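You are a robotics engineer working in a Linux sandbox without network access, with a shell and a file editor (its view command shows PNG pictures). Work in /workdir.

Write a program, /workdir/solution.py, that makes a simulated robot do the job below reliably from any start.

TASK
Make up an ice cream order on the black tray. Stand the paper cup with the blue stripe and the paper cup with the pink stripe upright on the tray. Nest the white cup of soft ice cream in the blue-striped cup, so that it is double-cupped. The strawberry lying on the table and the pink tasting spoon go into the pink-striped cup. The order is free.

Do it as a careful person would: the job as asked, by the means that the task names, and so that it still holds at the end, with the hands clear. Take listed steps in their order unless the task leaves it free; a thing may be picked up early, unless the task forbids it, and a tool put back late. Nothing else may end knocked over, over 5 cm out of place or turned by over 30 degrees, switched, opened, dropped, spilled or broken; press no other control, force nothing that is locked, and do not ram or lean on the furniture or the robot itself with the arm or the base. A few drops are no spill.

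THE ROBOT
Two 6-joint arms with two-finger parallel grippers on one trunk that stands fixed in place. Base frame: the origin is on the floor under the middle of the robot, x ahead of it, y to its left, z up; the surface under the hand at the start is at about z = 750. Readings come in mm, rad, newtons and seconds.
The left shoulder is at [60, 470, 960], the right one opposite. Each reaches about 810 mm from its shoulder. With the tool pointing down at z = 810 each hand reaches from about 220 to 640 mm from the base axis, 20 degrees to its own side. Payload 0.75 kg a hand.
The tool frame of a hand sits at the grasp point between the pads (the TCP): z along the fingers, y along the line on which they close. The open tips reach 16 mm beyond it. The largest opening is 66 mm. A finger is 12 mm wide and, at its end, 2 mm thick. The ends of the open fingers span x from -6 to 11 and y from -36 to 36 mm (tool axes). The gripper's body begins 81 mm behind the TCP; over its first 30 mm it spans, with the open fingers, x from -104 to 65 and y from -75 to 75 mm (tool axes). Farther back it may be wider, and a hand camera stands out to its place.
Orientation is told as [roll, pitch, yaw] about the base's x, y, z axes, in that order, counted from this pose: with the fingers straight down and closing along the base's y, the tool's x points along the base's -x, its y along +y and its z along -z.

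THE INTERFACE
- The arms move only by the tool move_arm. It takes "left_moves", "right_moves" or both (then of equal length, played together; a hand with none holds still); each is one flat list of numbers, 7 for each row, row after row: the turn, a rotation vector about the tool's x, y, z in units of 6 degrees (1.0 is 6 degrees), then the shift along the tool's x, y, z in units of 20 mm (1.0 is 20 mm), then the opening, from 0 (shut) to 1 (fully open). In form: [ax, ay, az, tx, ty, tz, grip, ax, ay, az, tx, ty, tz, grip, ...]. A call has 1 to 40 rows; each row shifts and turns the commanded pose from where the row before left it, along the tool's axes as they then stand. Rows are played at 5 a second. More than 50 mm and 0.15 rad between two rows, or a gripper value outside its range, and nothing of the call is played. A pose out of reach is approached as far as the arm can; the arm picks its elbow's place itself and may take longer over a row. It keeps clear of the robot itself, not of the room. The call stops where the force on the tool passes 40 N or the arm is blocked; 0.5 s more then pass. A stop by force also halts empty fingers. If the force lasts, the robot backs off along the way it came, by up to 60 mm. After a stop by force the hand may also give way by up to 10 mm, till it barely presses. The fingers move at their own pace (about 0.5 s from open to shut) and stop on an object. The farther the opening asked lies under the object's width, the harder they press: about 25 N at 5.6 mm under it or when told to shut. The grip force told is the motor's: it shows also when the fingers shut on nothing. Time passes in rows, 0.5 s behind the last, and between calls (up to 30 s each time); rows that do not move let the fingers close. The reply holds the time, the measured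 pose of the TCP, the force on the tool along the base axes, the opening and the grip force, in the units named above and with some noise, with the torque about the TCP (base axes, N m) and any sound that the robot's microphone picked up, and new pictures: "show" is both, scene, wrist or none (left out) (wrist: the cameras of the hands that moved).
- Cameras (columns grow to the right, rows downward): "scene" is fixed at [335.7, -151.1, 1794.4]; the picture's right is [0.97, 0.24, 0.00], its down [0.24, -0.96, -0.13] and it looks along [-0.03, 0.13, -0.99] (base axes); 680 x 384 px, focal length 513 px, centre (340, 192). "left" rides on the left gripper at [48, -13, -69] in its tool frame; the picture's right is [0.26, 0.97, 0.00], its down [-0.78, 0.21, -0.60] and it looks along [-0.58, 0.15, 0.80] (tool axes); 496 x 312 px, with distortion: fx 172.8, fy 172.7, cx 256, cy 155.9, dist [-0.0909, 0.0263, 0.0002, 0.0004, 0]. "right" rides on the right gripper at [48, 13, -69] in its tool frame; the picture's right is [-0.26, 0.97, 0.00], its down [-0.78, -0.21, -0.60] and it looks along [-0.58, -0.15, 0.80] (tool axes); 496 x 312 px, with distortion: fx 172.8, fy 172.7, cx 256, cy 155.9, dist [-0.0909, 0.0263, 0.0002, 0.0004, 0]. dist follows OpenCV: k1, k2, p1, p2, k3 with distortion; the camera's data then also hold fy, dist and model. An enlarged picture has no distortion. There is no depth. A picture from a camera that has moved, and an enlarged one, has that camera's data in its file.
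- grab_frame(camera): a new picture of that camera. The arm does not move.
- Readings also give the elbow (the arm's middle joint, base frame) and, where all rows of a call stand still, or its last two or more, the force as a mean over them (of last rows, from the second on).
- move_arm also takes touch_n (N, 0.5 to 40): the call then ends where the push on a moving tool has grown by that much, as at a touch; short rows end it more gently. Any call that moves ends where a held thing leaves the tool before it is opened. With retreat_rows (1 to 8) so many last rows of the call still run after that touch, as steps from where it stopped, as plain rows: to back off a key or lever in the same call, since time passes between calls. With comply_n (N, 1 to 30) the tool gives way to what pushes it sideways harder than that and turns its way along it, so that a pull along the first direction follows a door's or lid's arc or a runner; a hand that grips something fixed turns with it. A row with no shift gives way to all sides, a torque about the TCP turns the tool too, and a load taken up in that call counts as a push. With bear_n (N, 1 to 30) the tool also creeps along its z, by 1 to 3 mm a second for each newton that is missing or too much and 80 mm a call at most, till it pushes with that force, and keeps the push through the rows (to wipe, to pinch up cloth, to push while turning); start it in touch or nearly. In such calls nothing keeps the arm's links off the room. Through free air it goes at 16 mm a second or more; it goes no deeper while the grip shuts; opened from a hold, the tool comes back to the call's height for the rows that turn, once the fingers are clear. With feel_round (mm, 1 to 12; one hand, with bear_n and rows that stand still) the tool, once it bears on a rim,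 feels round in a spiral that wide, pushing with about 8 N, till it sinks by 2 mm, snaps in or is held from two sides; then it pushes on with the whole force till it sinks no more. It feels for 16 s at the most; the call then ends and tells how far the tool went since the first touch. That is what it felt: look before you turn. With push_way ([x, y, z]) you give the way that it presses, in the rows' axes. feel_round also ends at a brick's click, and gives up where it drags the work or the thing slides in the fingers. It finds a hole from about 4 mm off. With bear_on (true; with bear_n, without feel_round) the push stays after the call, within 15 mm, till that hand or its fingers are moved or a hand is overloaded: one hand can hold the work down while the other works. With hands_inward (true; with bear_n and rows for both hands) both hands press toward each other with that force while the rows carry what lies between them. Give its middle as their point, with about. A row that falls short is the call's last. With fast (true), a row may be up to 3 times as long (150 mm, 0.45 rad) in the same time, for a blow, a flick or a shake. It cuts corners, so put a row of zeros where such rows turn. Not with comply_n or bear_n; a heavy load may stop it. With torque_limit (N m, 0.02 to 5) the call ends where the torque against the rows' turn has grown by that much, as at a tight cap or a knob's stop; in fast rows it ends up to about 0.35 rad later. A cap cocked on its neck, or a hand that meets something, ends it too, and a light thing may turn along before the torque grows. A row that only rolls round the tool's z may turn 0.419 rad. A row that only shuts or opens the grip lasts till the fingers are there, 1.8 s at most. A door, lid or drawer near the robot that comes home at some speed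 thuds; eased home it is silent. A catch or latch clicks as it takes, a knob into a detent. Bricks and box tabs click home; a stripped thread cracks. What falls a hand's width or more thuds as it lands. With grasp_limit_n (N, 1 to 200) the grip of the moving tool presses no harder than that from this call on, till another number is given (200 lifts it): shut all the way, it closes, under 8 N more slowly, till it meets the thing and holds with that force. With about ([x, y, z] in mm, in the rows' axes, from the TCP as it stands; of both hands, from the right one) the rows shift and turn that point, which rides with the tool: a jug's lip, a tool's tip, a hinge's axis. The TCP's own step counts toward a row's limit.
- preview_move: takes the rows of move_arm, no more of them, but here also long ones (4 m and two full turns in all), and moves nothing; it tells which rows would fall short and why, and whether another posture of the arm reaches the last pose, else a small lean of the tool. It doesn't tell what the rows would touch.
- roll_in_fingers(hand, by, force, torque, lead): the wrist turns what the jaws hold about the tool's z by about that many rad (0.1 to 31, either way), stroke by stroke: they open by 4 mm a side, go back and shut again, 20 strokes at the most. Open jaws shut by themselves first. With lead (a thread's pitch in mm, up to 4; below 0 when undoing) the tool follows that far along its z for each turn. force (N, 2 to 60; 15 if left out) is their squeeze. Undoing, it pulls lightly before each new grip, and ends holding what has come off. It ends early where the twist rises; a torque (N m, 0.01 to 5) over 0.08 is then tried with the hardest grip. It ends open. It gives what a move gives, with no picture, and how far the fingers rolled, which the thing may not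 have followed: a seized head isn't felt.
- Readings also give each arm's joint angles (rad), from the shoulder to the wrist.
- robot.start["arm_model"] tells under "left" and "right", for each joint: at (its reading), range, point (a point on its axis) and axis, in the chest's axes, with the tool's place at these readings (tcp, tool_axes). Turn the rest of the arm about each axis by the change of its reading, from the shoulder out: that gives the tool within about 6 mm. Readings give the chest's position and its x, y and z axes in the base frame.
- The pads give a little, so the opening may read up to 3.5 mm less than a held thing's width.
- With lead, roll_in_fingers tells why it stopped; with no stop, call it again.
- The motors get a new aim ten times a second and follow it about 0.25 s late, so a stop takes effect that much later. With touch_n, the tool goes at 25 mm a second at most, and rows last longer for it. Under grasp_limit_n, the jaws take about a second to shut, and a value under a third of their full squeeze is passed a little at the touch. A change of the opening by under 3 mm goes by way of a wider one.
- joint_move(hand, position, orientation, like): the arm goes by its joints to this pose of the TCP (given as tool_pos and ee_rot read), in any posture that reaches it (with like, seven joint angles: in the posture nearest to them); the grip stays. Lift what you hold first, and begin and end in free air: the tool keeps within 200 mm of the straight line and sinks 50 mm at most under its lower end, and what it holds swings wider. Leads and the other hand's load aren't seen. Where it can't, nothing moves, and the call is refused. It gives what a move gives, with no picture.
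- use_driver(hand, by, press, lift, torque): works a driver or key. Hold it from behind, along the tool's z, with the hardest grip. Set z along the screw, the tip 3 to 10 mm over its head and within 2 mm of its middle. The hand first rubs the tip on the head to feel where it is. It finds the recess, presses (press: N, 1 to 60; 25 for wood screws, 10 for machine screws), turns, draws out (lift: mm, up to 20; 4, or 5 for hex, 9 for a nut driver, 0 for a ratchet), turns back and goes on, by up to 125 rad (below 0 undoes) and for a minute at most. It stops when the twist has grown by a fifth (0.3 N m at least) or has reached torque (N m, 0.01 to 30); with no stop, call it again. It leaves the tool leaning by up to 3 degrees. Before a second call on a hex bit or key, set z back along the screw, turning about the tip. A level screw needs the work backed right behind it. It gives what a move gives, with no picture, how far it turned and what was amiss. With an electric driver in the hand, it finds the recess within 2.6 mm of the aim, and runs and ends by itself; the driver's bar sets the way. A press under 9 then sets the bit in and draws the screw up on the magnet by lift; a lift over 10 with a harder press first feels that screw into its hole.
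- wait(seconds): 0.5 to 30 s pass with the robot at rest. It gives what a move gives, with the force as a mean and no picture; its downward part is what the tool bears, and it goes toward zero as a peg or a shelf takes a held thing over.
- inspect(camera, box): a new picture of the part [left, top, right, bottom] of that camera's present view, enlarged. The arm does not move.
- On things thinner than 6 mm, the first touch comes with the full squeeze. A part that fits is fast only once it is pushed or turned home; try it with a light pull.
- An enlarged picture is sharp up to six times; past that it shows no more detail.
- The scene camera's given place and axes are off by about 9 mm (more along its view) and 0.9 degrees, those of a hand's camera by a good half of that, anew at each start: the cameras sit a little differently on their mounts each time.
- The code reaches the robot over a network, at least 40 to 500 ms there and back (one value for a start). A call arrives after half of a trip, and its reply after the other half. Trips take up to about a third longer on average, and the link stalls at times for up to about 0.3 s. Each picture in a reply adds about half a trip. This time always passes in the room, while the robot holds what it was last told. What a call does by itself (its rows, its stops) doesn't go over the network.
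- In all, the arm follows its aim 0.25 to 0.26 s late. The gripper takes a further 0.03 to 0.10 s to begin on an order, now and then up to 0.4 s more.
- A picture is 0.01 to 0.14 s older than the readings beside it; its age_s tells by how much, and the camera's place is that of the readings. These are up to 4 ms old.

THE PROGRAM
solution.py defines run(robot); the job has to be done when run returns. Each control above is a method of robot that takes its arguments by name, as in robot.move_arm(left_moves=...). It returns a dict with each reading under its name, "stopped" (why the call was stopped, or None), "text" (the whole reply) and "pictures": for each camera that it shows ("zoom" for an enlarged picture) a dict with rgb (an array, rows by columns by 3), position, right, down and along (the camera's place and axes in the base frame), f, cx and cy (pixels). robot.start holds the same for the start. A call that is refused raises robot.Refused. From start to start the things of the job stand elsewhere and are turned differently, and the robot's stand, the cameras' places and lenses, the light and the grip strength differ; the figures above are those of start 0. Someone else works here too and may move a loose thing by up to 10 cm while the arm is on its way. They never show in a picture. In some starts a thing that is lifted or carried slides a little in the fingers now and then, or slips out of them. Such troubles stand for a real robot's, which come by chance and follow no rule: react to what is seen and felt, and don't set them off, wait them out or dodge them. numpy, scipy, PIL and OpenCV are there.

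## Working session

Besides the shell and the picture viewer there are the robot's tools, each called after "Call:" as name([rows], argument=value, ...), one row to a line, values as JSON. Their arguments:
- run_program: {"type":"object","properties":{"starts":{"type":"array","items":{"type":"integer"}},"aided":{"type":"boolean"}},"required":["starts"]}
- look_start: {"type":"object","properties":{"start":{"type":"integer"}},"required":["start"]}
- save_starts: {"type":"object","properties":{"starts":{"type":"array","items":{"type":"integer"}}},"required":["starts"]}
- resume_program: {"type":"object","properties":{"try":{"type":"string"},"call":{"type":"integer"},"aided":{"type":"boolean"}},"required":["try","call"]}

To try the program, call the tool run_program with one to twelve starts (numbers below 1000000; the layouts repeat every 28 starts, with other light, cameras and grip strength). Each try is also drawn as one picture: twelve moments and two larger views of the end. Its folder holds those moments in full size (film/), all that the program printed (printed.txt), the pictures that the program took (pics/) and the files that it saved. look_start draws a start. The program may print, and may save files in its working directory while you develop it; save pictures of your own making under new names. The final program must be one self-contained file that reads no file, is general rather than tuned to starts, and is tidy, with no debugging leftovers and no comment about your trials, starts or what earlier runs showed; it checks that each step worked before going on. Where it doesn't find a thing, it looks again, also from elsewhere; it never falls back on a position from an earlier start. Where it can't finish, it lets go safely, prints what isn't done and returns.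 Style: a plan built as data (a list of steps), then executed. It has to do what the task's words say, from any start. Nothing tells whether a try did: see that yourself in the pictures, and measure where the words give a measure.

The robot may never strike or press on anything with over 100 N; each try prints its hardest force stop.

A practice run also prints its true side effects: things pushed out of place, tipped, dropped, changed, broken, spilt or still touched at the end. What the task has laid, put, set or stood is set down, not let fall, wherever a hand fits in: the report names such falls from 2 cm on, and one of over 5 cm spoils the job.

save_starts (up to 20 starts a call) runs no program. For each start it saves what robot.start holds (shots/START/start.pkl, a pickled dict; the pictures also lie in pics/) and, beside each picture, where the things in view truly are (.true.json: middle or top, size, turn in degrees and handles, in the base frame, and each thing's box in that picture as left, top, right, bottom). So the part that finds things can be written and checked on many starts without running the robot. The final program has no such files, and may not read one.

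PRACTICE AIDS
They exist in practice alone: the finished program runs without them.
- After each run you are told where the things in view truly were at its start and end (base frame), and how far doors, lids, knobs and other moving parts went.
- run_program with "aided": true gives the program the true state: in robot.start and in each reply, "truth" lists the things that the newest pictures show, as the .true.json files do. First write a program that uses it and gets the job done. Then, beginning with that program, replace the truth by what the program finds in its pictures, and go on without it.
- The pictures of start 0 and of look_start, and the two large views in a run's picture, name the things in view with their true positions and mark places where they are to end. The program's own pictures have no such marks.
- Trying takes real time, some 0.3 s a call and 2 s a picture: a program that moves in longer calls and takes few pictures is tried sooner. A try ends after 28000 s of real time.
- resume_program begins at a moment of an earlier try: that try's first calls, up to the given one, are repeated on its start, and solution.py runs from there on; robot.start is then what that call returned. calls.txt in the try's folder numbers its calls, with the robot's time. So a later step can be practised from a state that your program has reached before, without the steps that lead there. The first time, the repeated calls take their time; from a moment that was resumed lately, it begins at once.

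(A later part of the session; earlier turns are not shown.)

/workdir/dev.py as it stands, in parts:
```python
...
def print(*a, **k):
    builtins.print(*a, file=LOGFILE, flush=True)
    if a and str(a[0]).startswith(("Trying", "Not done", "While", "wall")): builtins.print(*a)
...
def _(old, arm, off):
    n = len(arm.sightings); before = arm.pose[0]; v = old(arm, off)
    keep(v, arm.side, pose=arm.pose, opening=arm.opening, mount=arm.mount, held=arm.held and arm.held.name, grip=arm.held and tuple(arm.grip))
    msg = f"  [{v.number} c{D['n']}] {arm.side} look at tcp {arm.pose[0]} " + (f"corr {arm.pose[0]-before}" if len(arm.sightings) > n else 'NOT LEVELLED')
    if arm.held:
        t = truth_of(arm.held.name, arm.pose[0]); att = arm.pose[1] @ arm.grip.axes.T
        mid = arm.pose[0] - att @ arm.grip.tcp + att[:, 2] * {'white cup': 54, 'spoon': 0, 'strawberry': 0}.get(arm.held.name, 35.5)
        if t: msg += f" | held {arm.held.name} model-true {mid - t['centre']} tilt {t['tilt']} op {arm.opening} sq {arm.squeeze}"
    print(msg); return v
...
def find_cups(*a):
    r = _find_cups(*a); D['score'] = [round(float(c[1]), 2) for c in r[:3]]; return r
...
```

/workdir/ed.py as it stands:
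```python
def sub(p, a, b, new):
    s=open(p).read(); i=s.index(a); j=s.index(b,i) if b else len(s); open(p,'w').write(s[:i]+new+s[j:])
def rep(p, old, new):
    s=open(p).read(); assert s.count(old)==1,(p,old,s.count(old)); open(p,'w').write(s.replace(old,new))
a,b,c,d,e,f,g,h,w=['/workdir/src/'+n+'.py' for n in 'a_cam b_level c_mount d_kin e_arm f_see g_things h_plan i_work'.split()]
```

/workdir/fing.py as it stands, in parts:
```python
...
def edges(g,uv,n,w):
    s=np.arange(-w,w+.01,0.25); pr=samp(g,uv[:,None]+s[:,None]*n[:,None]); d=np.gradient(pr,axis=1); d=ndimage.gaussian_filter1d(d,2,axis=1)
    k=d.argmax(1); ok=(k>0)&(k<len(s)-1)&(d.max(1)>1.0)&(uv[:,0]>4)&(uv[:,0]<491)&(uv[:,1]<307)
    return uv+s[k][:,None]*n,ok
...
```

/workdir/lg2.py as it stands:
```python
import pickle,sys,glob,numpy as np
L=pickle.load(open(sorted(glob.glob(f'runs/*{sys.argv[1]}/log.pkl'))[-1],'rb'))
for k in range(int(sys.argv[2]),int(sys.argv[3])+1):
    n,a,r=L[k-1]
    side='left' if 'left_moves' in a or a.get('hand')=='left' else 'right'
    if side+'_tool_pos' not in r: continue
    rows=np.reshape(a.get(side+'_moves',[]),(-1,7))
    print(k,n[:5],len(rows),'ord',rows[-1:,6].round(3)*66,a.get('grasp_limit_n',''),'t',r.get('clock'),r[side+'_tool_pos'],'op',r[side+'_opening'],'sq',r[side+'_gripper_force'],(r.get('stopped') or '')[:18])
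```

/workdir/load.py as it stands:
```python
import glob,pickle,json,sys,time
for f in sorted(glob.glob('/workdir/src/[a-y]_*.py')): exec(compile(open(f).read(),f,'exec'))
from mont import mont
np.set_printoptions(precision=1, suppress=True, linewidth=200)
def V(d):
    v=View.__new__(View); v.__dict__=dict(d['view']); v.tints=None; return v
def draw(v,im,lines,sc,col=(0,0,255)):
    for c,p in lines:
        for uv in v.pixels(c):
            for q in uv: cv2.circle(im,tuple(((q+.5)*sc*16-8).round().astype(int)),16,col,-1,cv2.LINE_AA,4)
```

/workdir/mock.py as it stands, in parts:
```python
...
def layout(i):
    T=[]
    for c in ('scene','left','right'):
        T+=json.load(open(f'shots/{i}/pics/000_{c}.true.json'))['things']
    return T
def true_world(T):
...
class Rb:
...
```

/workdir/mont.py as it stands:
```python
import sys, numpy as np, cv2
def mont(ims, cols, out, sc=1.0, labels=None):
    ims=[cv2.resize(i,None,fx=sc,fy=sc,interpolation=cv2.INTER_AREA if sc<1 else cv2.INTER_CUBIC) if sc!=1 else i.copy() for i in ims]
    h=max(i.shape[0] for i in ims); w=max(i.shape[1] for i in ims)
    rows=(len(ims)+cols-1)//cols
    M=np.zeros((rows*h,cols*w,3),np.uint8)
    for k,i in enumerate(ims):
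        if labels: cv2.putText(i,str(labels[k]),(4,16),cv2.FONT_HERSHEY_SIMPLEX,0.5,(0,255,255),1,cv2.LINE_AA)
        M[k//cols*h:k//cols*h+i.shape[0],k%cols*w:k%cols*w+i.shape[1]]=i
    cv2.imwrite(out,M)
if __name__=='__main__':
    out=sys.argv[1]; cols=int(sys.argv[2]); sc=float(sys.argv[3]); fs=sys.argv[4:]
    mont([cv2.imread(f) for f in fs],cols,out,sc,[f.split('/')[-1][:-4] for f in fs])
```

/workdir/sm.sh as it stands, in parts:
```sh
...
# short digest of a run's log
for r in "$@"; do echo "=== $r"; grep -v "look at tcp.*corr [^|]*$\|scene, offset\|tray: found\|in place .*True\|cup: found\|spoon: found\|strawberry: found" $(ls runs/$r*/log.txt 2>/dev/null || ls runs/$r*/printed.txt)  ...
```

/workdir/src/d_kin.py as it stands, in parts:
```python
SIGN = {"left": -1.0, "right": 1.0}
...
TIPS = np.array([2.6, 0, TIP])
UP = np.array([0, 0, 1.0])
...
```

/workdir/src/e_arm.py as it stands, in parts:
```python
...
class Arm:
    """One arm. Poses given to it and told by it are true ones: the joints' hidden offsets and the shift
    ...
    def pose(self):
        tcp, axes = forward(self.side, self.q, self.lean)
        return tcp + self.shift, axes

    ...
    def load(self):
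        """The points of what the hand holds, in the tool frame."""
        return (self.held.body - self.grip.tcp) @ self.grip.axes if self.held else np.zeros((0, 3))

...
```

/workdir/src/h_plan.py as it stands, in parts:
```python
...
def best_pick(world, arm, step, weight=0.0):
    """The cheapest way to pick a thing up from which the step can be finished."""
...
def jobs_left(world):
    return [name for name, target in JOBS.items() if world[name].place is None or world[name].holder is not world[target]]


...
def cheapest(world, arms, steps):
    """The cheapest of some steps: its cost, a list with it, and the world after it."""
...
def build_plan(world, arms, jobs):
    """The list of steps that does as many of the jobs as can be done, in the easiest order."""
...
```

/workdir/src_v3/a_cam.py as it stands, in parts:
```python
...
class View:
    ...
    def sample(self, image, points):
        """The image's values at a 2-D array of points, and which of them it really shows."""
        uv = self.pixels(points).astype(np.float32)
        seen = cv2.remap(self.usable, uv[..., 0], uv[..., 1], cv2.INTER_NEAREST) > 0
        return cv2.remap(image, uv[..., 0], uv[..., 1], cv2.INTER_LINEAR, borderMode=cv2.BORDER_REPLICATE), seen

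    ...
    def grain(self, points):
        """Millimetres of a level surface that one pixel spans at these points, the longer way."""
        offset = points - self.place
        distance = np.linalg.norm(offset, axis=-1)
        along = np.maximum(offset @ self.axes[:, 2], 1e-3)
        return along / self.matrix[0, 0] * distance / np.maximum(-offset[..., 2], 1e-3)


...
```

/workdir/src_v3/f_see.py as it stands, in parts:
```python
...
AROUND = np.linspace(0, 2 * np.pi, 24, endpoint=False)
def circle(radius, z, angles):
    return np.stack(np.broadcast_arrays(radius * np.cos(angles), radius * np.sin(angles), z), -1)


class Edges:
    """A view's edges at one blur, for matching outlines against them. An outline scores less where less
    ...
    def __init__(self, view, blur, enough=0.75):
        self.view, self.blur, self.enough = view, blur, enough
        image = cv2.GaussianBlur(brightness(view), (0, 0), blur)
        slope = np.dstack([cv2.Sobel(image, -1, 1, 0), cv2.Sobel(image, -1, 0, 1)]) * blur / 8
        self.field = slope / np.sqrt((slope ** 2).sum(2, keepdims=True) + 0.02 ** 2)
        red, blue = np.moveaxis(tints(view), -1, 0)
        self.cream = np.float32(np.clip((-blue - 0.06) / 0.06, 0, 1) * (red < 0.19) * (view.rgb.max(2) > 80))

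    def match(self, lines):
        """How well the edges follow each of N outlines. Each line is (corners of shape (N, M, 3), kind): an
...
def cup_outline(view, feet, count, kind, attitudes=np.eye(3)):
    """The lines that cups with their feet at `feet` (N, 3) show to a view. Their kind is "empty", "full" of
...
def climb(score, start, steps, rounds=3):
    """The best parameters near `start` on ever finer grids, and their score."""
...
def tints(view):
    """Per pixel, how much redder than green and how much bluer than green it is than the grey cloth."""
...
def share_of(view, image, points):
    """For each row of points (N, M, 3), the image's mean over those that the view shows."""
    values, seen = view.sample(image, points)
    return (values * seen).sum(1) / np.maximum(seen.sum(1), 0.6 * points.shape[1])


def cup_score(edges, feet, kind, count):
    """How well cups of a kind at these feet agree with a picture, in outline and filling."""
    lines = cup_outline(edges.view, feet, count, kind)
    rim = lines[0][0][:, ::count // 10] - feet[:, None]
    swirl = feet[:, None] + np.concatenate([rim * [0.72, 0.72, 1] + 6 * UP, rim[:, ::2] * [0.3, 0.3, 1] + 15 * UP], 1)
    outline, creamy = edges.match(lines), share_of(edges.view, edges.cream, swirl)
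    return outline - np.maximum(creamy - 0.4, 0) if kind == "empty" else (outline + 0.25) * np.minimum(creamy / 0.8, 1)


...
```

```bash
cd /workdir && dg(){ grep -v "scene, offset\|tray: found" runs/$1/log.txt | grep -B$2 -A$3 "Trying" | sed 's/look at tcp/L/; s/; the commanded pose is now.*//; s/move_arm stopped in //' | cut -c1-200; }; echo 168; dg 024_start168 9 3; echo 183; dg 024_start183 8 12; echo 186;  dg 024_start186 8 8; echo 190; dg 024_start190 9 1
```

```text
168
        [328.8  13.9 779.1] F [0.3, -1.5, -8.4] op 8.0 15.9 t 72.6
        [329.   13.3 779.2] F [5.5, -10.6, -1.3] op 8.0 15.6 t 73.4
  [8 c31] holds spoon: True None refit [0. 0. 0.] turn 0 op 8.0 sq 15.1 tcp [329.5  11.2 803.4] model-true [  3.8 -10.6   2.6] tilt 1 vs 0
      pink cup: NOT FOUND [0.29, 0.28] true [261.0, 171.0, 786.0] tilt 0 z [750.0, 821.0]
      blue cup: found [0.81] [ 316.3 -102.3  750. ] in table  moved 1.2 err [ 2.3 -3.3]
      white cup: found [0.58] [ 286.1 -243.9  750. ] in table  moved 0.6 err [ 4.1 -4.9]
      strawberry: found [0.26] [482.2 155.8 765. ] in table  moved 0.7 err [  2.2 -10.2] yaw err 3
   !! call 33 row 9 (left hand): the held thing left the tool
  [10 c35] holds spoon: False None refit [0. 0. 0.] turn 0 op 0.1 sq 18.7 tcp [329.7   8.6 892.9] model-true [ -1.   23.6 128.8] tilt 0 vs 1
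Trying again: the spoon slipped from the left hand.
  [11 c36] holds spoon: False None refit [0. 0. 0.] turn 0 op 0.1 sq 18.7 tcp [329.7   8.6 892.9] model-true [ -1.   23.6 128.8] tilt 0 vs 1
    c38 fingers 21: opening 20.7 squeeze 0.1 tcp [329.8   8.6 893.3] tilt 1 stretch 539
SURVEY (call 39)
--
  [22 c74] holds spoon: True None refit [0. 0. 0.] turn 0 op 7.5 sq 23.6 tcp [257.9 188.6 924.3] model-true [ 1.5 -7.6 -1.3] tilt 66 vs 67
  [23 c75] right L [259.9 187.9 924.8] corr [ 2.  -0.6  0.5] | held spoon model-true [ 2.7 -9.5 -0.8] tilt 66 op 7.5 sq 23.7
      in place pink cup: False (array([-7., -7.,  0.]), 0.0) [ 3.2 -5.8]
  [24 c77] right L [137.2 107.6 925.9] corr [ 0.  -0.1 -0.1] | held spoon model-true [  3.1 -10.5  -0.6] tilt 33 op 7.5 sq 23.5
      pink cup: found [0.75] [263.9 164.1 750. ] in table  moved 1.2 err [ 2.9 -6.9]
  [25 c80] holds spoon: True None refit [0. 0. 0.] turn 0 op 7.5 sq 23.3 tcp [261.4 186.2 920.7] model-true [  2.7 -10.   -2.9] tilt 67 vs 67
  [26 c81] right L [261.9 186.  920.9] corr [ 0.5 -0.2  0.2] | held spoon model-true [  3.4 -10.2  -2.7] tilt 67 op 7.5 sq 23.8
      in place pink cup: False (array([-7., -7.,  0.]), 0.0) [ 2.9 -6.9]
    c87 fingers 20: opening 20.6 squeeze 0.1 tcp [261.5 189.  847.8] tilt 67 stretch 542
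Trying again: the spoon didn't end up where it should.
SURVEY (call 91)
      white cup: found [0.57, 0.28] [ 286.3 -243.5  750. ] in table  err [ 4.3 -4.5]
      spoon: NOT FOUND [] true [259.0, 194.0, 804.0] tilt 71 z [752.0, 856.0]
183
    c75 fingers 24: opening 24.0 squeeze 0.0 tcp [ 303.3 -501.5 1054.6] tilt 0 stretch 383
  [22 c77] right L [419.7  42.7 896.6] corr [ 2.3 -2.9 -2.5]
      pink cup: found [0.76] [493.   80.9 750. ] in table  moved 7.7 err [1.  6.9]
  [23 c81] right L [458.6  85.8 863. ] corr [0.4 0.2 1.5]
      in place pink cup: True (array([ 0. , -0.8,  0.8]), 0.76) [1.  6.1]
    c87 fingers 0: opening 20.3 squeeze 11.0 tcp [458.8  86.  822. ] tilt 40 stretch 559
   !! call 88 row 4 (right hand): the held thing left the tool
  [24 c90] holds pink cup: False None refit [0. 0. 0.] turn 0 op 0.0 sq 1.5 tcp [458.   85.3 858.9] model-true [30.7 -3.7 35.8] tilt 0 vs 0
Trying again: the pink cup slipped from the right hand.
  [25 c91] holds pink cup: False None refit [0. 0. 0.] turn 0 op 0.0 sq 1.5 tcp [458.   85.3 858.9] model-true [30.7 -3.7 35.8] tilt 0 vs 0
    c93 fingers 24: opening 23.8 squeeze 0.0 tcp [457.3  84.7 856.7] tilt 40 stretch 559
SURVEY (call 95)
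      white cup: found [0.54, 0.2, 0.15] [ 440.6 -359.4  750. ] in table  err [0.6 7.6]
      spoon: NOT FOUND [4.54] true [475.0, 97.0, 808.0] tilt 116 z [758.0, 858.0]
      strawberry: NOT FOUND [] true [461.0, 83.0, 769.0] tilt 2 z [753.0, 784.0]
  [27 c99] left L [269.5 301.2 959.3] corr [ 0.4  0.8 -1. ]
  [28 c101] left L [281.2 199.4 887.9] corr [ 0.5 -0.  -0.2]
      cup: found [0.5] [463.7  88.1 750. ] in table pink moved 2.0 err [1.7 4.1]
      spoon: found ([6.0], 456) [463.7  88.1 750. ] in pink cup  true [475.0, 97.0, 808.0] tilt 116 z [758.0, 858.0]
      strawberry: found ([], 435) [463.7  88.1 750. ] in pink cup  true [461.0, 83.0, 769.0] tilt 2 z [753.0, 784.0]
  [30 c105] right L [ 271.2 -300.4  959.2] corr [ 0.3 -0.4 -0.4]
186
STEP left pink cup -> table [390.  30.   0.] (call 13, t 36.5)
    c16 fingers 24: opening 24.6 squeeze 0.1 tcp [ 302.6  501.4 1052.2] tilt 0 stretch 379
  [6 c18] left L [423.5 157.7 908.5] corr [-0.1  2.2 -1.2]
      pink cup: found [0.91] [457.4 169.1 750. ] in table  moved 0.9 err [ 1.4 -5.9]
  [7 c20] left L [421.3 172.5 858.8] corr [-0.6  0.5  0. ]
      in place pink cup: True (array([-0.2,  0. ,  0.9]), 0.86) [ 1.2 -5.9]
    c23 fingers 0: opening 3.0 squeeze 12.9 tcp [422.9 171.8 818. ] tilt 8 stretch 444
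  [8 c25] holds pink cup: False None refit [0. 0. 0.] turn 0 op 2.8 sq 0.4 tcp [423.1 171.9 855.1] model-true [ 3.7 -6.4 -0.7] tilt 2 vs 0
Trying again: the pink cup isn't in the left hand.
  [9 c26] holds pink cup: False None refit [0. 0. 0.] turn 0 op 2.8 sq 0.4 tcp [423.1 171.9 855.1] model-true [ 3.7 -6.4 -0.7] tilt 2 vs 0
    c28 fingers 24: opening 24.4 squeeze 0.1 tcp [423.3 171.6 855.8] tilt 9 stretch 449
SURVEY (call 29)
      white cup: found [0.49, 0.19] [ 321.9 -287.3  750. ] in table  err [ 0.9 -5.3]
      spoon: found [0.33] [304.8 -51.1 753. ] in table  err [ 2.8 -6.1] yaw err 1
      strawberry: found [0.41] [592.3 142.9 765. ] in table  err [-3.7 -3.1] yaw err 3
      strawberry: found [0.37] [591.5 143.1 765. ] in table  moved 0.9 err [-4.5 -2.9] yaw err -2
  [12 c34] left L [270.3 300.2 960.1] corr [-0.2 -0.2 -0.7]
190
  [42 c136] left L [438.6 112.9 871.3] corr [-0.3  0.3  0. ] | held white cup model-true [ 7.7  2.6 -0.4] tilt 1 op 62.9 sq 10.7
      blue cup: found [0.79] [551.2  99.9 754. ] in tray  moved 0.6 err [8.2 2.9]
  [43 c140] holds white cup: True s0.64 d[ 1.1 -0.3  1.2] r[-1. -0.] refit [0. 0. 0.] turn 0 op 62.9 sq 10.8 tcp [546.8 108.7 897.8] model-true [ 8.3  2.  -0.8] tilt 1 vs 0
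  [44 c141] left L [546.6 108.9 898.2] corr [-0.2  0.2  0.5] | held white cup model-true [ 8.   2.2 -0.3] tilt 1 op 62.9 sq 10.5
      in place blue cup: True (array([-0.6,  0.4,  1.4]), 0.9) [7.6 3.3]
    c146 fingers 59: opening 61.9 squeeze 12.6 tcp [546.7 108.2 840.8] tilt 55 stretch 463
    c148 fingers 66: opening 66.0 squeeze 0.1 tcp [547.2 108.6 842. ] tilt 55 stretch 463
  [45 c151] left L [495.7 228.6 926.7] corr [-0.5  0.3 -0.6]
      white cup: found [0.52] [600.2 -19.2 750. ] in table  moved 133.2 err [  56.2 -119.2]
Trying again: the white cup didn't end up where it should.
SURVEY (call 152)
```

View /workdir/runs/024_start183/film.png

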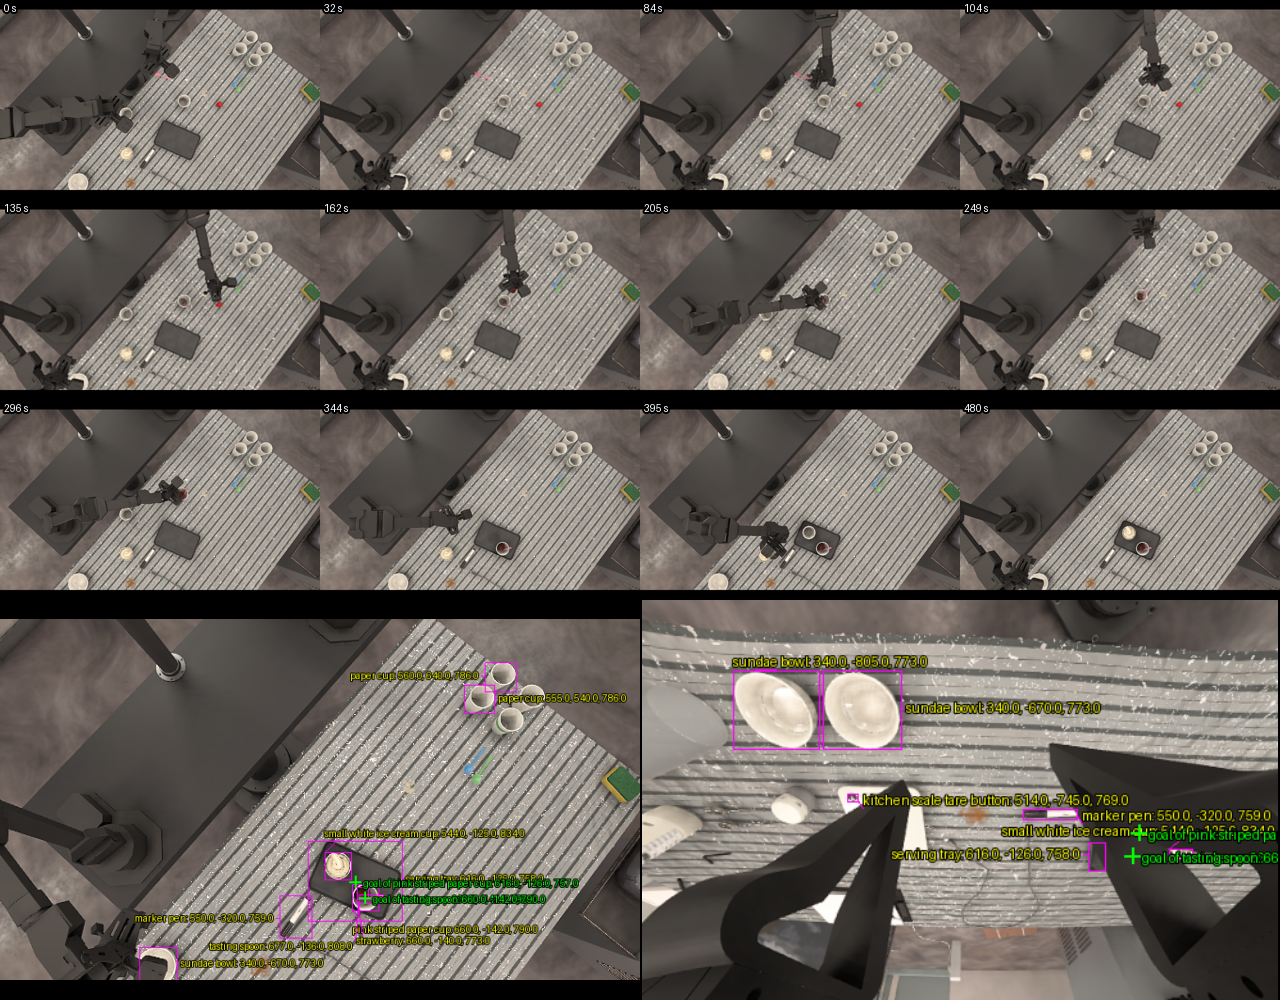

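```bash
cd /workdir && python3 lg2.py start183 80 90; cat > t2.py <<'E'
from load import *
ims=[];n=[]
for run,ks in (('024_start183',(22,23,24)),('024_start190',(45,)),('024_start186',(8,)),('024_start168',(26,))):
    D=pickle.load(open(f'runs/{run}/views.pkl','rb'))
    for k in ks: ims.append(cv2.cvtColor(D[k]['view']['rgb'],cv2.COLOR_RGB2BGR)); n.append(run[-3:]+' '+D[k]['name'])
mont(ims,3,'t.png',1.0,n)
E
python3 t2.py
```

```text
80 move_ 1 ord [24.024]  t 206.7 [455.4, 80.4, 858.7] op 24.0 sq 0.0 
81 move_ 1 ord [24.024]  t 207.7 [456.0, 80.7, 860.5] op 24.0 sq 0.1 
82 move_ 5 ord [24.024]  t 210.4 [457.4, 81.6, 825.2] op 24.4 sq 0.8 
83 move_ 1 ord [24.024]  t 212.1 [456.6, 80.1, 821.6] op 24.4 sq 1.5 
84 move_ 1 ord [24.024]  t 213.1 [455.8, 78.7, 818.7] op 24.5 sq 2.3 
85 move_ 1 ord [24.024]  t 214.2 [455.9, 80.4, 818.9] op 24.4 sq 1.8 
86 move_ 1 ord [24.024]  t 215.2 [455.8, 81.4, 819.1] op 24.4 sq 2.0 
87 move_ 6 ord [0.] 12 t 217.5 [455.8, 81.2, 819.6] op 20.3 sq 11.0 
88 move_ 4 ord [0.]  t 219.6 [455.8, 80.5, 856.1] op 0.0 sq 1.9 stopped in row 4 (
89 joint 0 ord []  t 220.7 [455.3, 80.3, 856.3] op 0.0 sq 1.5 
```

View /workdir/t.png

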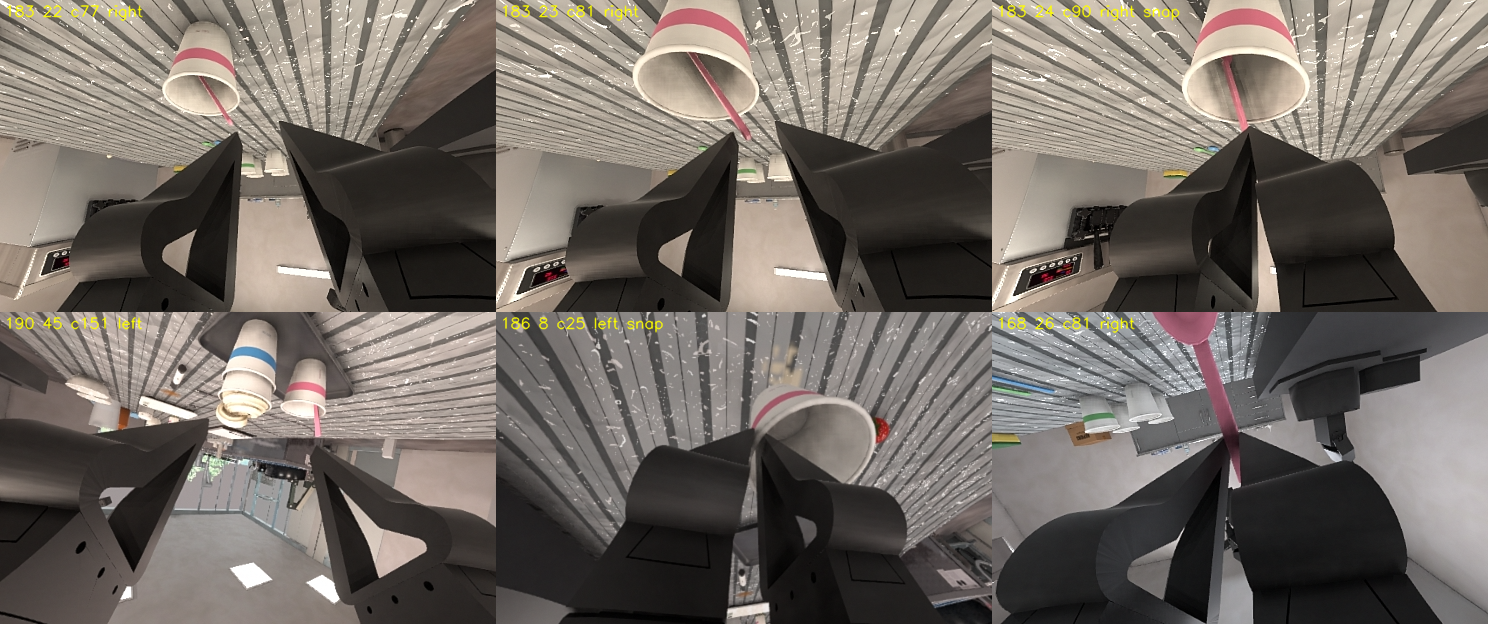

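```bash
cd /workdir && cat > t2.py <<'E'
from load import *
import collections
rows=[]
for run in sorted(glob.glob('runs/02[34]*')):
    D=pickle.load(open(run+'/views.pkl','rb'))
    for d in D:
        if d.get('held')=='white cup' or 'zoom' in d['name'] or 'snap' in d['name']: continue
        T=[t for t in d['truth'] if 'ice cream' in t['name']]
        if not T: continue
        t=T[0]; z=t['foot_top_z'][0]; kind='double' if z>770 else 'full'
        v=V(d); foot=np.array([*t['centre'][:2],754. if z>752 else 750.])
        if v.grain(foot)>3.5: continue
        pts=foot+circle(35,np.array([[0],[40],[80],[105]]),AROUND); _,seen=v.sample(v.usable,pts)
        if seen.mean()<0.9: continue
        E=Edges(v,0.9)
        x,s=climb(lambda f:E.match(cup_outline(v,f,60,kind)),foot,[4,4,0])
        feet=x[None]; lines=cup_outline(v,feet,60,kind); rim=lines[0][0][:,::6]-feet[:,None]
        swirl=feet[:,None]+np.concatenate([rim*[0.72,0.72,1]+6*UP,rim[:,::2]*[0.3,0.3,1]+15*UP],1)
        tt,_=v.sample(tints(v),swirl); cr=share_of(v,E.cream,swirl)[0]
        off=v.place-foot; sl=np.degrees(np.arctan2(np.hypot(*off[:2]),off[2]-80))
        rows.append((cr,run[-3:],d['name'],kind,f"slant {sl:.0f} dist {np.linalg.norm(off):.0f} outline {s:.2f} creamy {cr:.2f} red {np.median(tt[...,0]):.2f} blue {np.percentile(tt[...,1],[25,50,75]).round(2).tolist()} light {np.median(v.sample(v.rgb.max(2),swirl)[0])}",s))
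rows.sort(key=lambda r:(r[-1]+.25)*min(r[0]/.8,1))
for r in rows[:28]: print(*r[1:-1])
print(len(rows),np.percentile([(r[-1]+.25)*min(r[0]/.8,1) for r in rows],[0,5,10,25,50]).round(2).tolist())
E
python3 t2.py; grep -h "holds pink\|holds blue" runs/024*/log.txt | grep -o " s0\.[0-9]*" | sort | uniq -c | tr '\n' ' ';echo; grep -h "holds white" runs/024*/log.txt | grep -o " s0\.[0-9]*" | sort | tr '\n' ' '; echo; grep -h "in place .* cup" runs/024*/log.txt | sed 's/.*in place //; s/(array.*), / /; s/).*//' | sort | awk '{k=$1" "$3; a[k]=a[k]" "$4} END{for(k in a) print k,a[k]}'
```

```text
184 37 c126 right full slant 96 dist 159 outline 0.15 creamy 0.51 red 0.06 blue [-0.14, -0.12, -0.07] light 154.0
t17 39 c132 right full slant 99 dist 140 outline 0.44 creamy 0.35 red 0.02 blue [-0.15, -0.03, -0.02] light 140.0
186 60 c183 right full slant 95 dist 150 outline 0.39 creamy 0.44 red 0.07 blue [-0.17, -0.14, -0.09] light 169.0
193 37 c134 right full slant 97 dist 152 outline 0.27 creamy 0.57 red 0.06 blue [-0.17, -0.12, -0.09] light 162.0
190 45 c151 left double slant 67 dist 288 outline 0.72 creamy 0.31 red -0.04 blue [-0.1, -0.05, -0.0] light 254.0
168 57 c197 right full slant 96 dist 157 outline 0.18 creamy 0.98 red 0.08 blue [-0.15, -0.14, -0.13] light 129.0
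191 47 c143 scene double slant 8 dist 1067 outline 0.48 creamy 0.49 red -0.01 blue [-0.11, -0.09, -0.07] light 252.0
rt1 13 c40 right full slant 96 dist 160 outline 0.21 creamy 0.83 red 0.09 blue [-0.18, -0.16, -0.14] light 201.0
189 36 c116 right full slant 97 dist 159 outline 0.23 creamy 0.79 red 0.08 blue [-0.14, -0.13, -0.1] light 146.0
186 4 c11 right full slant 15 dist 287 outline 0.30 creamy 0.71 red 0.05 blue [-0.14, -0.12, -0.08] light 222.0
187 40 c137 right full slant 96 dist 161 outline 0.31 creamy 0.74 red 0.08 blue [-0.17, -0.15, -0.13] light 164.0
189 44 c150 scene double slant 17 dist 1062 outline 0.51 creamy 0.55 red 0.04 blue [-0.11, -0.09, -0.08] light 242.0
152 43 c134 right full slant 48 dist 231 outline 0.28 creamy 0.89 red 0.07 blue [-0.13, -0.12, -0.12] light 193.0
190 29 c90 scene full slant 20 dist 1056 outline 0.42 creamy 0.63 red 0.01 blue [-0.13, -0.11, -0.08] light 226.0
152 44 c136 right full slant 98 dist 155 outline 0.43 creamy 0.64 red 0.06 blue [-0.14, -0.11, -0.09] light 183.0
190 46 c154 scene double slant 12 dist 1018 outline 0.55 creamy 0.55 red 0.03 blue [-0.13, -0.12, -0.03] light 229.0
rt1 12 c36 right full slant 49 dist 235 outline 0.31 creamy 0.80 red 0.09 blue [-0.16, -0.15, -0.15] light 170.0
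191 9 c29 scene full slant 18 dist 1112 outline 0.46 creamy 0.64 red 0.00 blue [-0.12, -0.11, -0.09] light 251.0
190 0 c3 scene full slant 20 dist 1056 outline 0.42 creamy 0.67 red 0.01 blue [-0.13, -0.11, -0.08] light 224.0
191 40 c118 left full slant 91 dist 165 outline 0.32 creamy 0.90 red 0.07 blue [-0.15, -0.13, -0.11] light 190.0
191 30 c84 scene full slant 18 dist 1111 outline 0.47 creamy 0.63 red 0.00 blue [-0.12, -0.11, -0.08] light 250.0
192 39 c127 right full slant 99 dist 158 outline 0.39 creamy 0.72 red 0.06 blue [-0.13, -0.12, -0.11] light 168.0
184 3 c9 right full slant 27 dist 296 outline 0.38 creamy 0.73 red 0.06 blue [-0.13, -0.13, -0.08] light 192.0
191 37 c104 scene full slant 18 dist 1111 outline 0.46 creamy 0.65 red 0.01 blue [-0.12, -0.12, -0.09] light 245.0
190 19 c62 scene full slant 20 dist 1056 outline 0.42 creamy 0.69 red 0.02 blue [-0.14, -0.11, -0.09] light 224.0
190 34 c110 scene full slant 20 dist 1056 outline 0.44 creamy 0.68 red 0.02 blue [-0.14, -0.12, -0.08] light 227.0
190 36 c113 scene full slant 20 dist 1056 outline 0.43 creamy 0.70 red 0.03 blue [-0.13, -0.12, -0.1] light 224.0
190 27 c86 scene full slant 20 dist 1056 outline 0.42 creamy 0.71 red 0.03 blue [-0.13, -0.12, -0.09] light 223.0
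181 [0.25, 0.49, 0.56, 0.63, 0.75]
      1  s0.11       1  s0.22       1  s0.27       1  s0.32       1  s0.35       1  s0.36       1  s0.40       1  s0.42       1  s0.45       1  s0.46       2  s0.48       2  s0.50       1  s0.53       1  s0.54       1  s0.57       3  s0.58       1  s0.61       1  s0.63       3  s0.65       1  s0.66       1  s0.67       1  s0.68       2  s0.69       1  s0.71       1  s0.72       1  s0.75       1  s0.76       3  s0.78       2  s0.79       1  s0.81       2  s0.83       2  s0.84       1  s0.86       3  s0.88       2  s0.89       1  s0.90       2  s0.91       1  s0.92       1  s0.94 
 s0.40  s0.41  s0.41  s0.43  s0.45  s0.45  s0.46  s0.47  s0.47  s0.50  s0.50  s0.50  s0.51  s0.52  s0.52  s0.53  s0.54  s0.55  s0.56  s0.57  s0.58  s0.58  s0.63  s0.63  s0.64  s0.66  s0.67  s0.68  s0.71  s0.71  s0.72 
blue True  0.5 0.62 0.68 0.71 0.81 0.83 0.85 0.85 0.88 0.88 0.88 0.89 0.9 0.9 0.9 0.92 0.92 0.93 0.93 0.94 0.94 0.94
pink False  0.0 0.0 0.0 0.0 0.0 0.0 0.0 0.0 0.0 0.0
white True  0.74 0.77 0.83 0.83 0.89 0.9 0.92 0.94 0.94 0.94 0.98 1.02
pink True  0.66 0.68 0.7 0.74 0.76 0.76 0.78 0.78 0.79 0.8 0.8 0.8 0.81 0.81 0.82 0.82 0.82 0.82 0.82 0.84 0.85 0.85 0.86 0.86 0.86 0.87 0.9 0.91 0.91 0.92 0.93 0.93 0.95 0.96
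blue False  0.09 0.09 0.34 0.45 0.49
```

```bash
cd /workdir && cat > t2.py <<'E'
from load import *
rows=[]
for run in sorted(glob.glob('runs/02[034]*')):
    D=pickle.load(open(run+'/views.pkl','rb'))
    for d in D:
        if d.get('held') or 'zoom' in d['name'] or 'snap' in d['name']: continue
        v=V(d); E=None
        wz=[t['foot_top_z'][0] for t in d['truth'] if 'ice cream' in t['name']]
        for t in d['truth']:
            if 'cup' not in t['name'] or t['tilt']>5: continue
            z=t['foot_top_z'][0]; kind=('double' if z>770 else 'full') if 'ice' in t['name'] else 'empty'
            if 'blue' in t['name'] and (not wz or wz[0]>770): continue
            foot=np.array([*t['centre'][:2],754. if z>752 else 750.]); off=v.place-foot
            if v.grain(foot)>3.5 or off[2]<110: continue
            pts=foot+circle(35,np.array([[0],[40],[80],[105]]),AROUND); _,seen=v.sample(v.usable,pts)
            if seen.mean()<0.9: continue
            E=E or Edges(v,0.9)
            x,s=climb(lambda f:E.match(cup_outline(v,f,60,kind)),foot,[4,4,0])
            feet=x[None]; lines=cup_outline(v,feet,60,kind); rim=lines[0][0][:,::6]-feet[:,None]
            swirl=feet[:,None]+np.concatenate([rim*[0.72,0.72,1]+6*UP,rim[:,::2]*[0.3,0.3,1]+15*UP],1)
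            cr=share_of(v,E.cream,swirl)[0]; out=[cr]
            for lim in (240,248):
                ok=np.float32(v.rgb[...,1]<lim); out.append(share_of(v,E.cream*ok,swirl)[0]/max(share_of(v,ok,swirl)[0],0.3))
            rows.append((kind!='empty',s,*out,run[-3:],d['name'],t['name']))
pickle.dump(rows,open('cream.pkl','wb'))
for full in (True,False):
    R=np.array([r[1:5] for r in rows if r[0]==full]); print(full,len(R))
    for k in (1,2,3): print('  ',np.percentile(R[:,k],[0,1,3,10,25,50] if full else [100,99,97,90,75,50]).round(2).tolist())
for r in sorted([r for r in rows if r[0]],key=lambda r:r[3])[:8]: print(np.round(r[1:5],2).tolist(),r[5:])
for r in sorted([r for r in rows if not r[0]],key=lambda r:-r[3])[:8]: print(np.round(r[1:5],2).tolist(),r[5:])
E
time python3 t2.py
```

```text
True 332
   [0.3, 0.4, 0.63, 0.72, 0.86, 0.96]
   [0.24, 0.36, 0.71, 0.8, 0.92, 0.97]
   [0.33, 0.45, 0.67, 0.79, 0.9, 0.96]
False 949
   [0.09, 0.01, 0.0, 0.0, 0.0, 0.0]
   [0.09, 0.01, 0.0, 0.0, 0.0, 0.0]
   [0.09, 0.01, 0.0, 0.0, 0.0, 0.0]
[0.49, 0.3, 0.24, 0.39] ('151', '50 c161 scene', 'small white ice cream cup')
[0.43, 0.36, 0.28, 0.33] ('151', '12 c37 scene', 'small white ice cream cup')
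[0.4, 0.39, 0.3, 0.33] ('151', '0 c3 scene', 'small white ice cream cup')
[0.42, 0.44, 0.35, 0.4] ('151', '30 c93 scene', 'small white ice cream cup')
[0.42, 0.49, 0.36, 0.68] ('151', '31 c96 scene', 'small white ice cream cup')
[0.4, 0.54, 0.59, 0.93] ('151', '22 c70 scene', 'small white ice cream cup')
[0.69, 0.64, 0.64, 0.64] ('151', '41 c130 right', 'small white ice cream cup')
[0.55, 0.55, 0.66, 0.55] ('190', '46 c154 scene', 'small white ice cream cup')
[0.48, 0.09, 0.09, 0.09] ('149', '48 c168 left', 'paper cup')
[0.51, 0.07, 0.07, 0.07] ('149', '82 c261 left', 'paper cup')
[0.88, 0.02, 0.02, 0.02] ('144', '24 c77 left', 'pink striped paper cup')
[0.69, 0.01, 0.01, 0.01] ('149', '37 c142 left', 'green striped paper cup')
[0.68, 0.01, 0.01, 0.01] ('149', '25 c84 scene', 'green striped paper cup')
[0.79, 0.01, 0.01, 0.01] ('rt1', '51 c164 scene', 'green striped paper cup')
[0.7, 0.01, 0.01, 0.01] ('149', '9 c30 scene', 'green striped paper cup')
[0.78, 0.01, 0.01, 0.01] ('rt1', '34 c114 scene', 'green striped paper cup')
real	1m12.614s
user	1m10.137s
sys	0m1.843s
```

```bash
cd /workdir && cat > wt.py <<'E'
from load import *
import load
class Edges2(Edges):
    def __init__(s,view,*a):
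        Edges0.__init__(s,view,*a); s.ok=np.float32(view.rgb[...,1]<248)
Edges0=Edges; load.Edges=Edges2
def mk(excl,top):
    def cup_score(edges, feet, kind, count):
        lines = cup_outline(edges.view, feet, count, kind)
        rim = lines[0][0][:, ::count // 10] - feet[:, None]
        swirl = feet[:, None] + np.concatenate([rim * [0.72, 0.72, 1] + 6 * UP, rim[:, ::2] * [0.3, 0.3, 1] + 15 * UP], 1)
        outline = edges.match(lines)
        creamy = share_of(edges.view, edges.cream*edges.ok, swirl)/np.maximum(1-share_of(edges.view,1-edges.ok,swirl),0.3) if excl else share_of(edges.view, edges.cream, swirl)
        return (outline + 0.25) * np.minimum(creamy / top, 1)
    return cup_score
rows=[]
part=int(sys.argv[1])
for run in sorted(glob.glob('runs/02[034]*'))[part::2]:
    D=pickle.load(open(run+'/views.pkl','rb')); ns=0
    for d in D:
        if d.get('held') or 'zoom' in d['name'] or 'snap' in d['name']: continue
        v=V(d); T=[t for t in d['truth'] if 'ice cream' in t['name']]
        if not T or T[0]['tilt']>5: continue
        t=T[0]; z=t['foot_top_z'][0]; kind='double' if z>770 else 'full'
        foot=np.array([*t['centre'][:2],754. if z>752 else 750.]); off=v.place-foot
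        if v.grain(foot)>3.5 or off[2]<110: continue
        pts=foot+circle(35,np.array([[0],[40],[80],[105]]),AROUND); _,seen=v.sample(v.usable,pts)
        if seen.mean()<0.9: continue
        scene='scene' in d['name']
        if scene:
            ns+=1
            if ns>1 and kind=='full': continue
        out=[]
        for excl,top in ((0,.8),(1,.8),(1,.6),(0,.5)):
            load.cup_score=mk(excl,top)
            F=find_cups(v,np.array([520,0.]) if scene else foot[:2],620 if scene else 115,foot[2],kind)
            good=[s for f,s in F if np.linalg.norm((f-foot)[:2])<22]; bad=[s for f,s in F if np.linalg.norm((f-foot)[:2])>=22]
            out+=[max(good,default=0),max(bad,default=0)]
        rows.append((out,run[-3:],d['name'],kind))
pickle.dump(rows,open(f'wt{part}.pkl','wb'))
E
(python3 wt.py 0 & python3 wt.py 1; wait); cat > t2.py <<'E'
import pickle,numpy as np
rows=sum([pickle.load(open(f'wt{k}.pkl','rb')) for k in (0,1)],[]); R=np.array([r[0] for r in rows]); print(len(R))
for k in range(4): print(np.percentile(R[:,2*k],[0,1,3,10,50]).round(2),np.percentile(R[:,2*k+1],[100,99,97,90,50]).round(2),np.percentile(R[:,2*k]-R[:,2*k+1],[0,1,3,10]).round(2))
for r in sorted(rows,key=lambda r:r[0][4]-r[0][5])[:8]: print(np.round(r[0],2),r[1:])
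E
python3 t2.py
```

```text
Still running in the background as job /tmp/bash_jobs.1000/5a51a8ce36a1 (pid 7486).
```

```bash
cat /tmp/bash_jobs.1000/5a51a8ce36a1/stdout /tmp/bash_jobs.1000/5a51a8ce36a1/stderr | tail -20
```

```text
193
[0.   0.35 0.57 0.64 0.92] [0.52 0.25 0.21 0.19 0.  ] [-0.52  0.32  0.41  0.48]
[0.56 0.59 0.62 0.67 0.92] [0.44 0.24 0.21 0.19 0.  ] [0.35 0.41 0.45 0.5 ]
[0.61 0.62 0.65 0.7  0.92] [0.44 0.31 0.29 0.26 0.  ] [0.36 0.37 0.42 0.47]
[0.52 0.61 0.62 0.7  0.92] [0.44 0.36 0.33 0.31 0.  ] [0.26 0.31 0.36 0.42]
[0.62 0.19 0.62 0.19 0.62 0.26 0.62 0.31] ('152', '0 c3 scene', 'full')
[0.62 0.19 0.62 0.19 0.62 0.26 0.62 0.31] ('152', '0 c3 scene', 'full')
[0.58 0.23 0.58 0.23 0.68 0.3  0.68 0.36] ('190', '0 c3 scene', 'full')
[0.72 0.23 0.72 0.23 0.72 0.31 0.72 0.35] ('154', '0 c3 scene', 'full')
[0.69 0.21 0.69 0.21 0.69 0.27 0.69 0.33] ('143', '0 c3 scene', 'full')
[0.69 0.21 0.69 0.21 0.69 0.27 0.69 0.33] ('143', '0 c3 scene', 'full')
[0.65 0.17 0.65 0.18 0.65 0.23 0.65 0.28] ('142', '0 c3 scene', 'full')
[0.71 0.22 0.71 0.22 0.71 0.29 0.71 0.35] ('183', '0 c3 scene', 'full')
```

```bash
cd /workdir && python3 - <<'E'
from ed import *
rep(f,'''        self.cream = np.float32(np.clip((-blue - 0.06) / 0.06, 0, 1) * (red < 0.19) * (view.rgb.max(2) > 80))
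''','''        self.glare = np.float32(view.rgb[..., 1] >= 248)
        self.cream = np.float32(np.clip((-blue - 0.06) / 0.06, 0, 1) * (red < 0.19) * (view.rgb.max(2) > 80) * (1 - self.glare))
''')
rep(f,'''    outline, creamy = edges.match(lines), share_of(edges.view, edges.cream, swirl)
    return outline - np.maximum(creamy - 0.4, 0)''','''    outline = edges.match(lines)
    creamy = share_of(edges.view, edges.cream, swirl) / np.maximum(1 - share_of(edges.view, edges.glare, swirl), 0.3)
    return outline - np.maximum(creamy - 0.25, 0)''')
E
cat > mock3.py <<'E'
from mock import *
for i in map(int,sys.argv[1:]):
    w=true_world(layout(i)); r=Rb(i); arms={s:Arm(r,s) for s in SIGN}
    t=time.time(); plan=build_plan(w,arms,jobs_left(w)); t=time.time()-t; out=[]
    for st in plan:
        c=best_pick(w,arms[st.side],st); cup=w['pink cup']; x=''
        if st.thing=='pink cup':
            x=f" t{np.degrees(np.arccos(-c.grip.axes[2,2])):.0f}"
            if cup.spoon_yaw is not None:
                tip=c.pose.tcp+c.pose.axes@TIPS-cup.place; x+=f" h{abs((np.degrees(np.arctan2(tip[1],tip[0])-cup.spoon_yaw))%360-180):.0f}"
        out.append(f"{st.side[0]}:{st.thing[:3]}{'>tbl' if st.target=='table' else ''} {c.cost:.1f}"+x); w=cheapest(w,arms,[st])[2]
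    print(i,f'{t:.0f}s',jobs_left(w) or '',' | '.join(out),flush=True)
E
(python3 mock3.py $(seq 0 13) > a.txt & python3 mock3.py $(seq 14 27) > b.txt; wait); cat a.txt b.txt; grep -h "white cup: found" runs/024*/log.txt | sed 's/.*found \[//; s/[],].*//' | sort | head -20 | tr '\n' ' '
```

```text
0 3s  l:spo 1.5 | l:str 0.0 | r:pin 4.1 t40 h133 | r:blu 0.0 | r:whi 0.2
1 20s  r:blu 5.1 | r:whi 0.7 | l:spo 1.6 | l:str 2.6 | l:pin 4.6 t40 h117
2 3s  l:spo 1.8 | l:str 2.3 | l:pin 2.4 t28 h120 | l:blu 0.4 | r:whi 0.2
3 13s  l:spo 1.3 | l:str 4.8 | l:pin 0.9 t16 h175 | r:blu 0.0 | r:whi 0.7
4 14s  l:spo 2.8 | l:str 4.2 | l:pin 0.9 t16 h135 | r:blu 0.0 | r:whi 0.4
5 3s  l:spo 0.1 | l:str 1.6 | l:pin 1.6 t28 h120 | r:blu 0.1 | r:whi 0.2
6 2s  l:spo 2.2 | l:str 1.7 | l:pin 0.0 t9 h110 | r:blu 1.5 | r:whi 0.2
7 20s  l:spo 0.1 | l:str 6.2 | l:pin>tbl 0.0 t9 h100 | r:pin 6.7 t40 h123 | r:blu 1.3 | r:whi 0.2
8 2s  l:spo 1.4 | l:str 0.9 | l:pin 3.4 t28 h140 | r:blu 0.3 | r:whi 0.2
9 21s  l:pin>tbl 0.0 t9 | l:spo 1.4 | l:str 3.5 | r:pin 5.6 t40 h87 | r:blu 1.6 | r:whi 0.2
10 29s  l:spo 1.2 | l:str 0.4 | l:pin>tbl 0.0 t9 h100 | r:pin 1.4 t28 h130 | r:blu 0.0 | r:whi 0.2
11 11s  l:spo 2.6 | l:str 6.3 | l:pin 0.9 t16 h155 | r:blu 0.4 | r:whi 0.2
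12 3s  r:spo 1.4 | l:str 0.4 | l:pin 1.2 t28 h120 | r:blu 0.3 | r:whi 0.2
13 3s  l:spo 0.3 | l:str 0.0 | l:pin 2.5 t28 h130 | r:blu 0.6 | r:whi 0.2
14 23s  r:blu 0.4 | r:whi 0.2 | l:spo 0.1 | l:str 1.1 | l:pin 5.7 t40 h97
15 15s  l:spo 0.1 | l:str 5.8 | r:pin 6.4 t40 h143 | r:blu 0.3 | r:whi 0.2
16 2s  l:spo 0.3 | l:str 2.3 | l:pin 1.9 t28 h130 | r:blu 0.0 | r:whi 0.2
17 15s  l:spo 2.6 | l:str 0.2 | l:pin 3.2 t28 h160 | r:blu 5.6 | r:whi 0.9
18 24s  l:pin>tbl 0.0 t9 | r:spo 1.3 | l:str 0.5 | r:pin 1.7 t28 h150 | r:blu 0.0 | r:whi 0.3
19 16s  l:spo 1.9 | r:pin 4.4 t40 h117 | r:str 5.7 | r:blu 0.0 | r:whi 0.2
20 25s  l:spo 3.0 | l:str 0.4 | r:pin 6.2 t40 h133 | r:blu 0.6 | r:whi 0.2
21 3s  r:spo 3.7 | l:str 0.4 | l:pin 0.0 t9 h130 | r:blu 0.6 | r:whi 0.2
22 22s  l:spo 1.5 | l:str 2.6 | l:pin 5.3 t40 h67 | l:blu 1.0 | l:whi 0.3
23 26s  l:spo 2.0 | l:str 0.2 | l:pin 4.9 t40 h107 | l:blu 1.4 | l:whi 0.5
24 21s  l:spo 6.0 | l:str 0.0 | l:pin 0.9 t16 h165 | r:blu 0.0 | r:whi 0.6
25 3s  l:spo 0.4 | l:str 1.6 | l:pin 1.8 t28 h120 | r:blu 1.0 | r:whi 0.2
26 18s  l:spo 0.3 | l:str 1.6 | l:pin 5.1 t40 h97 | r:blu 1.4 | r:whi 0.2
27 3s  l:spo 0.5 | l:str 0.6 | l:pin 1.2 t28 h140 | r:blu 3.0 | r:whi 0.2
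0.33 0.34 0.34 0.35 0.38 0.38 0.39 0.42 0.43 0.43 0.43 0.44 0.45 0.45 0.45 0.46 0.46 0.46 0.47 0.47 
```

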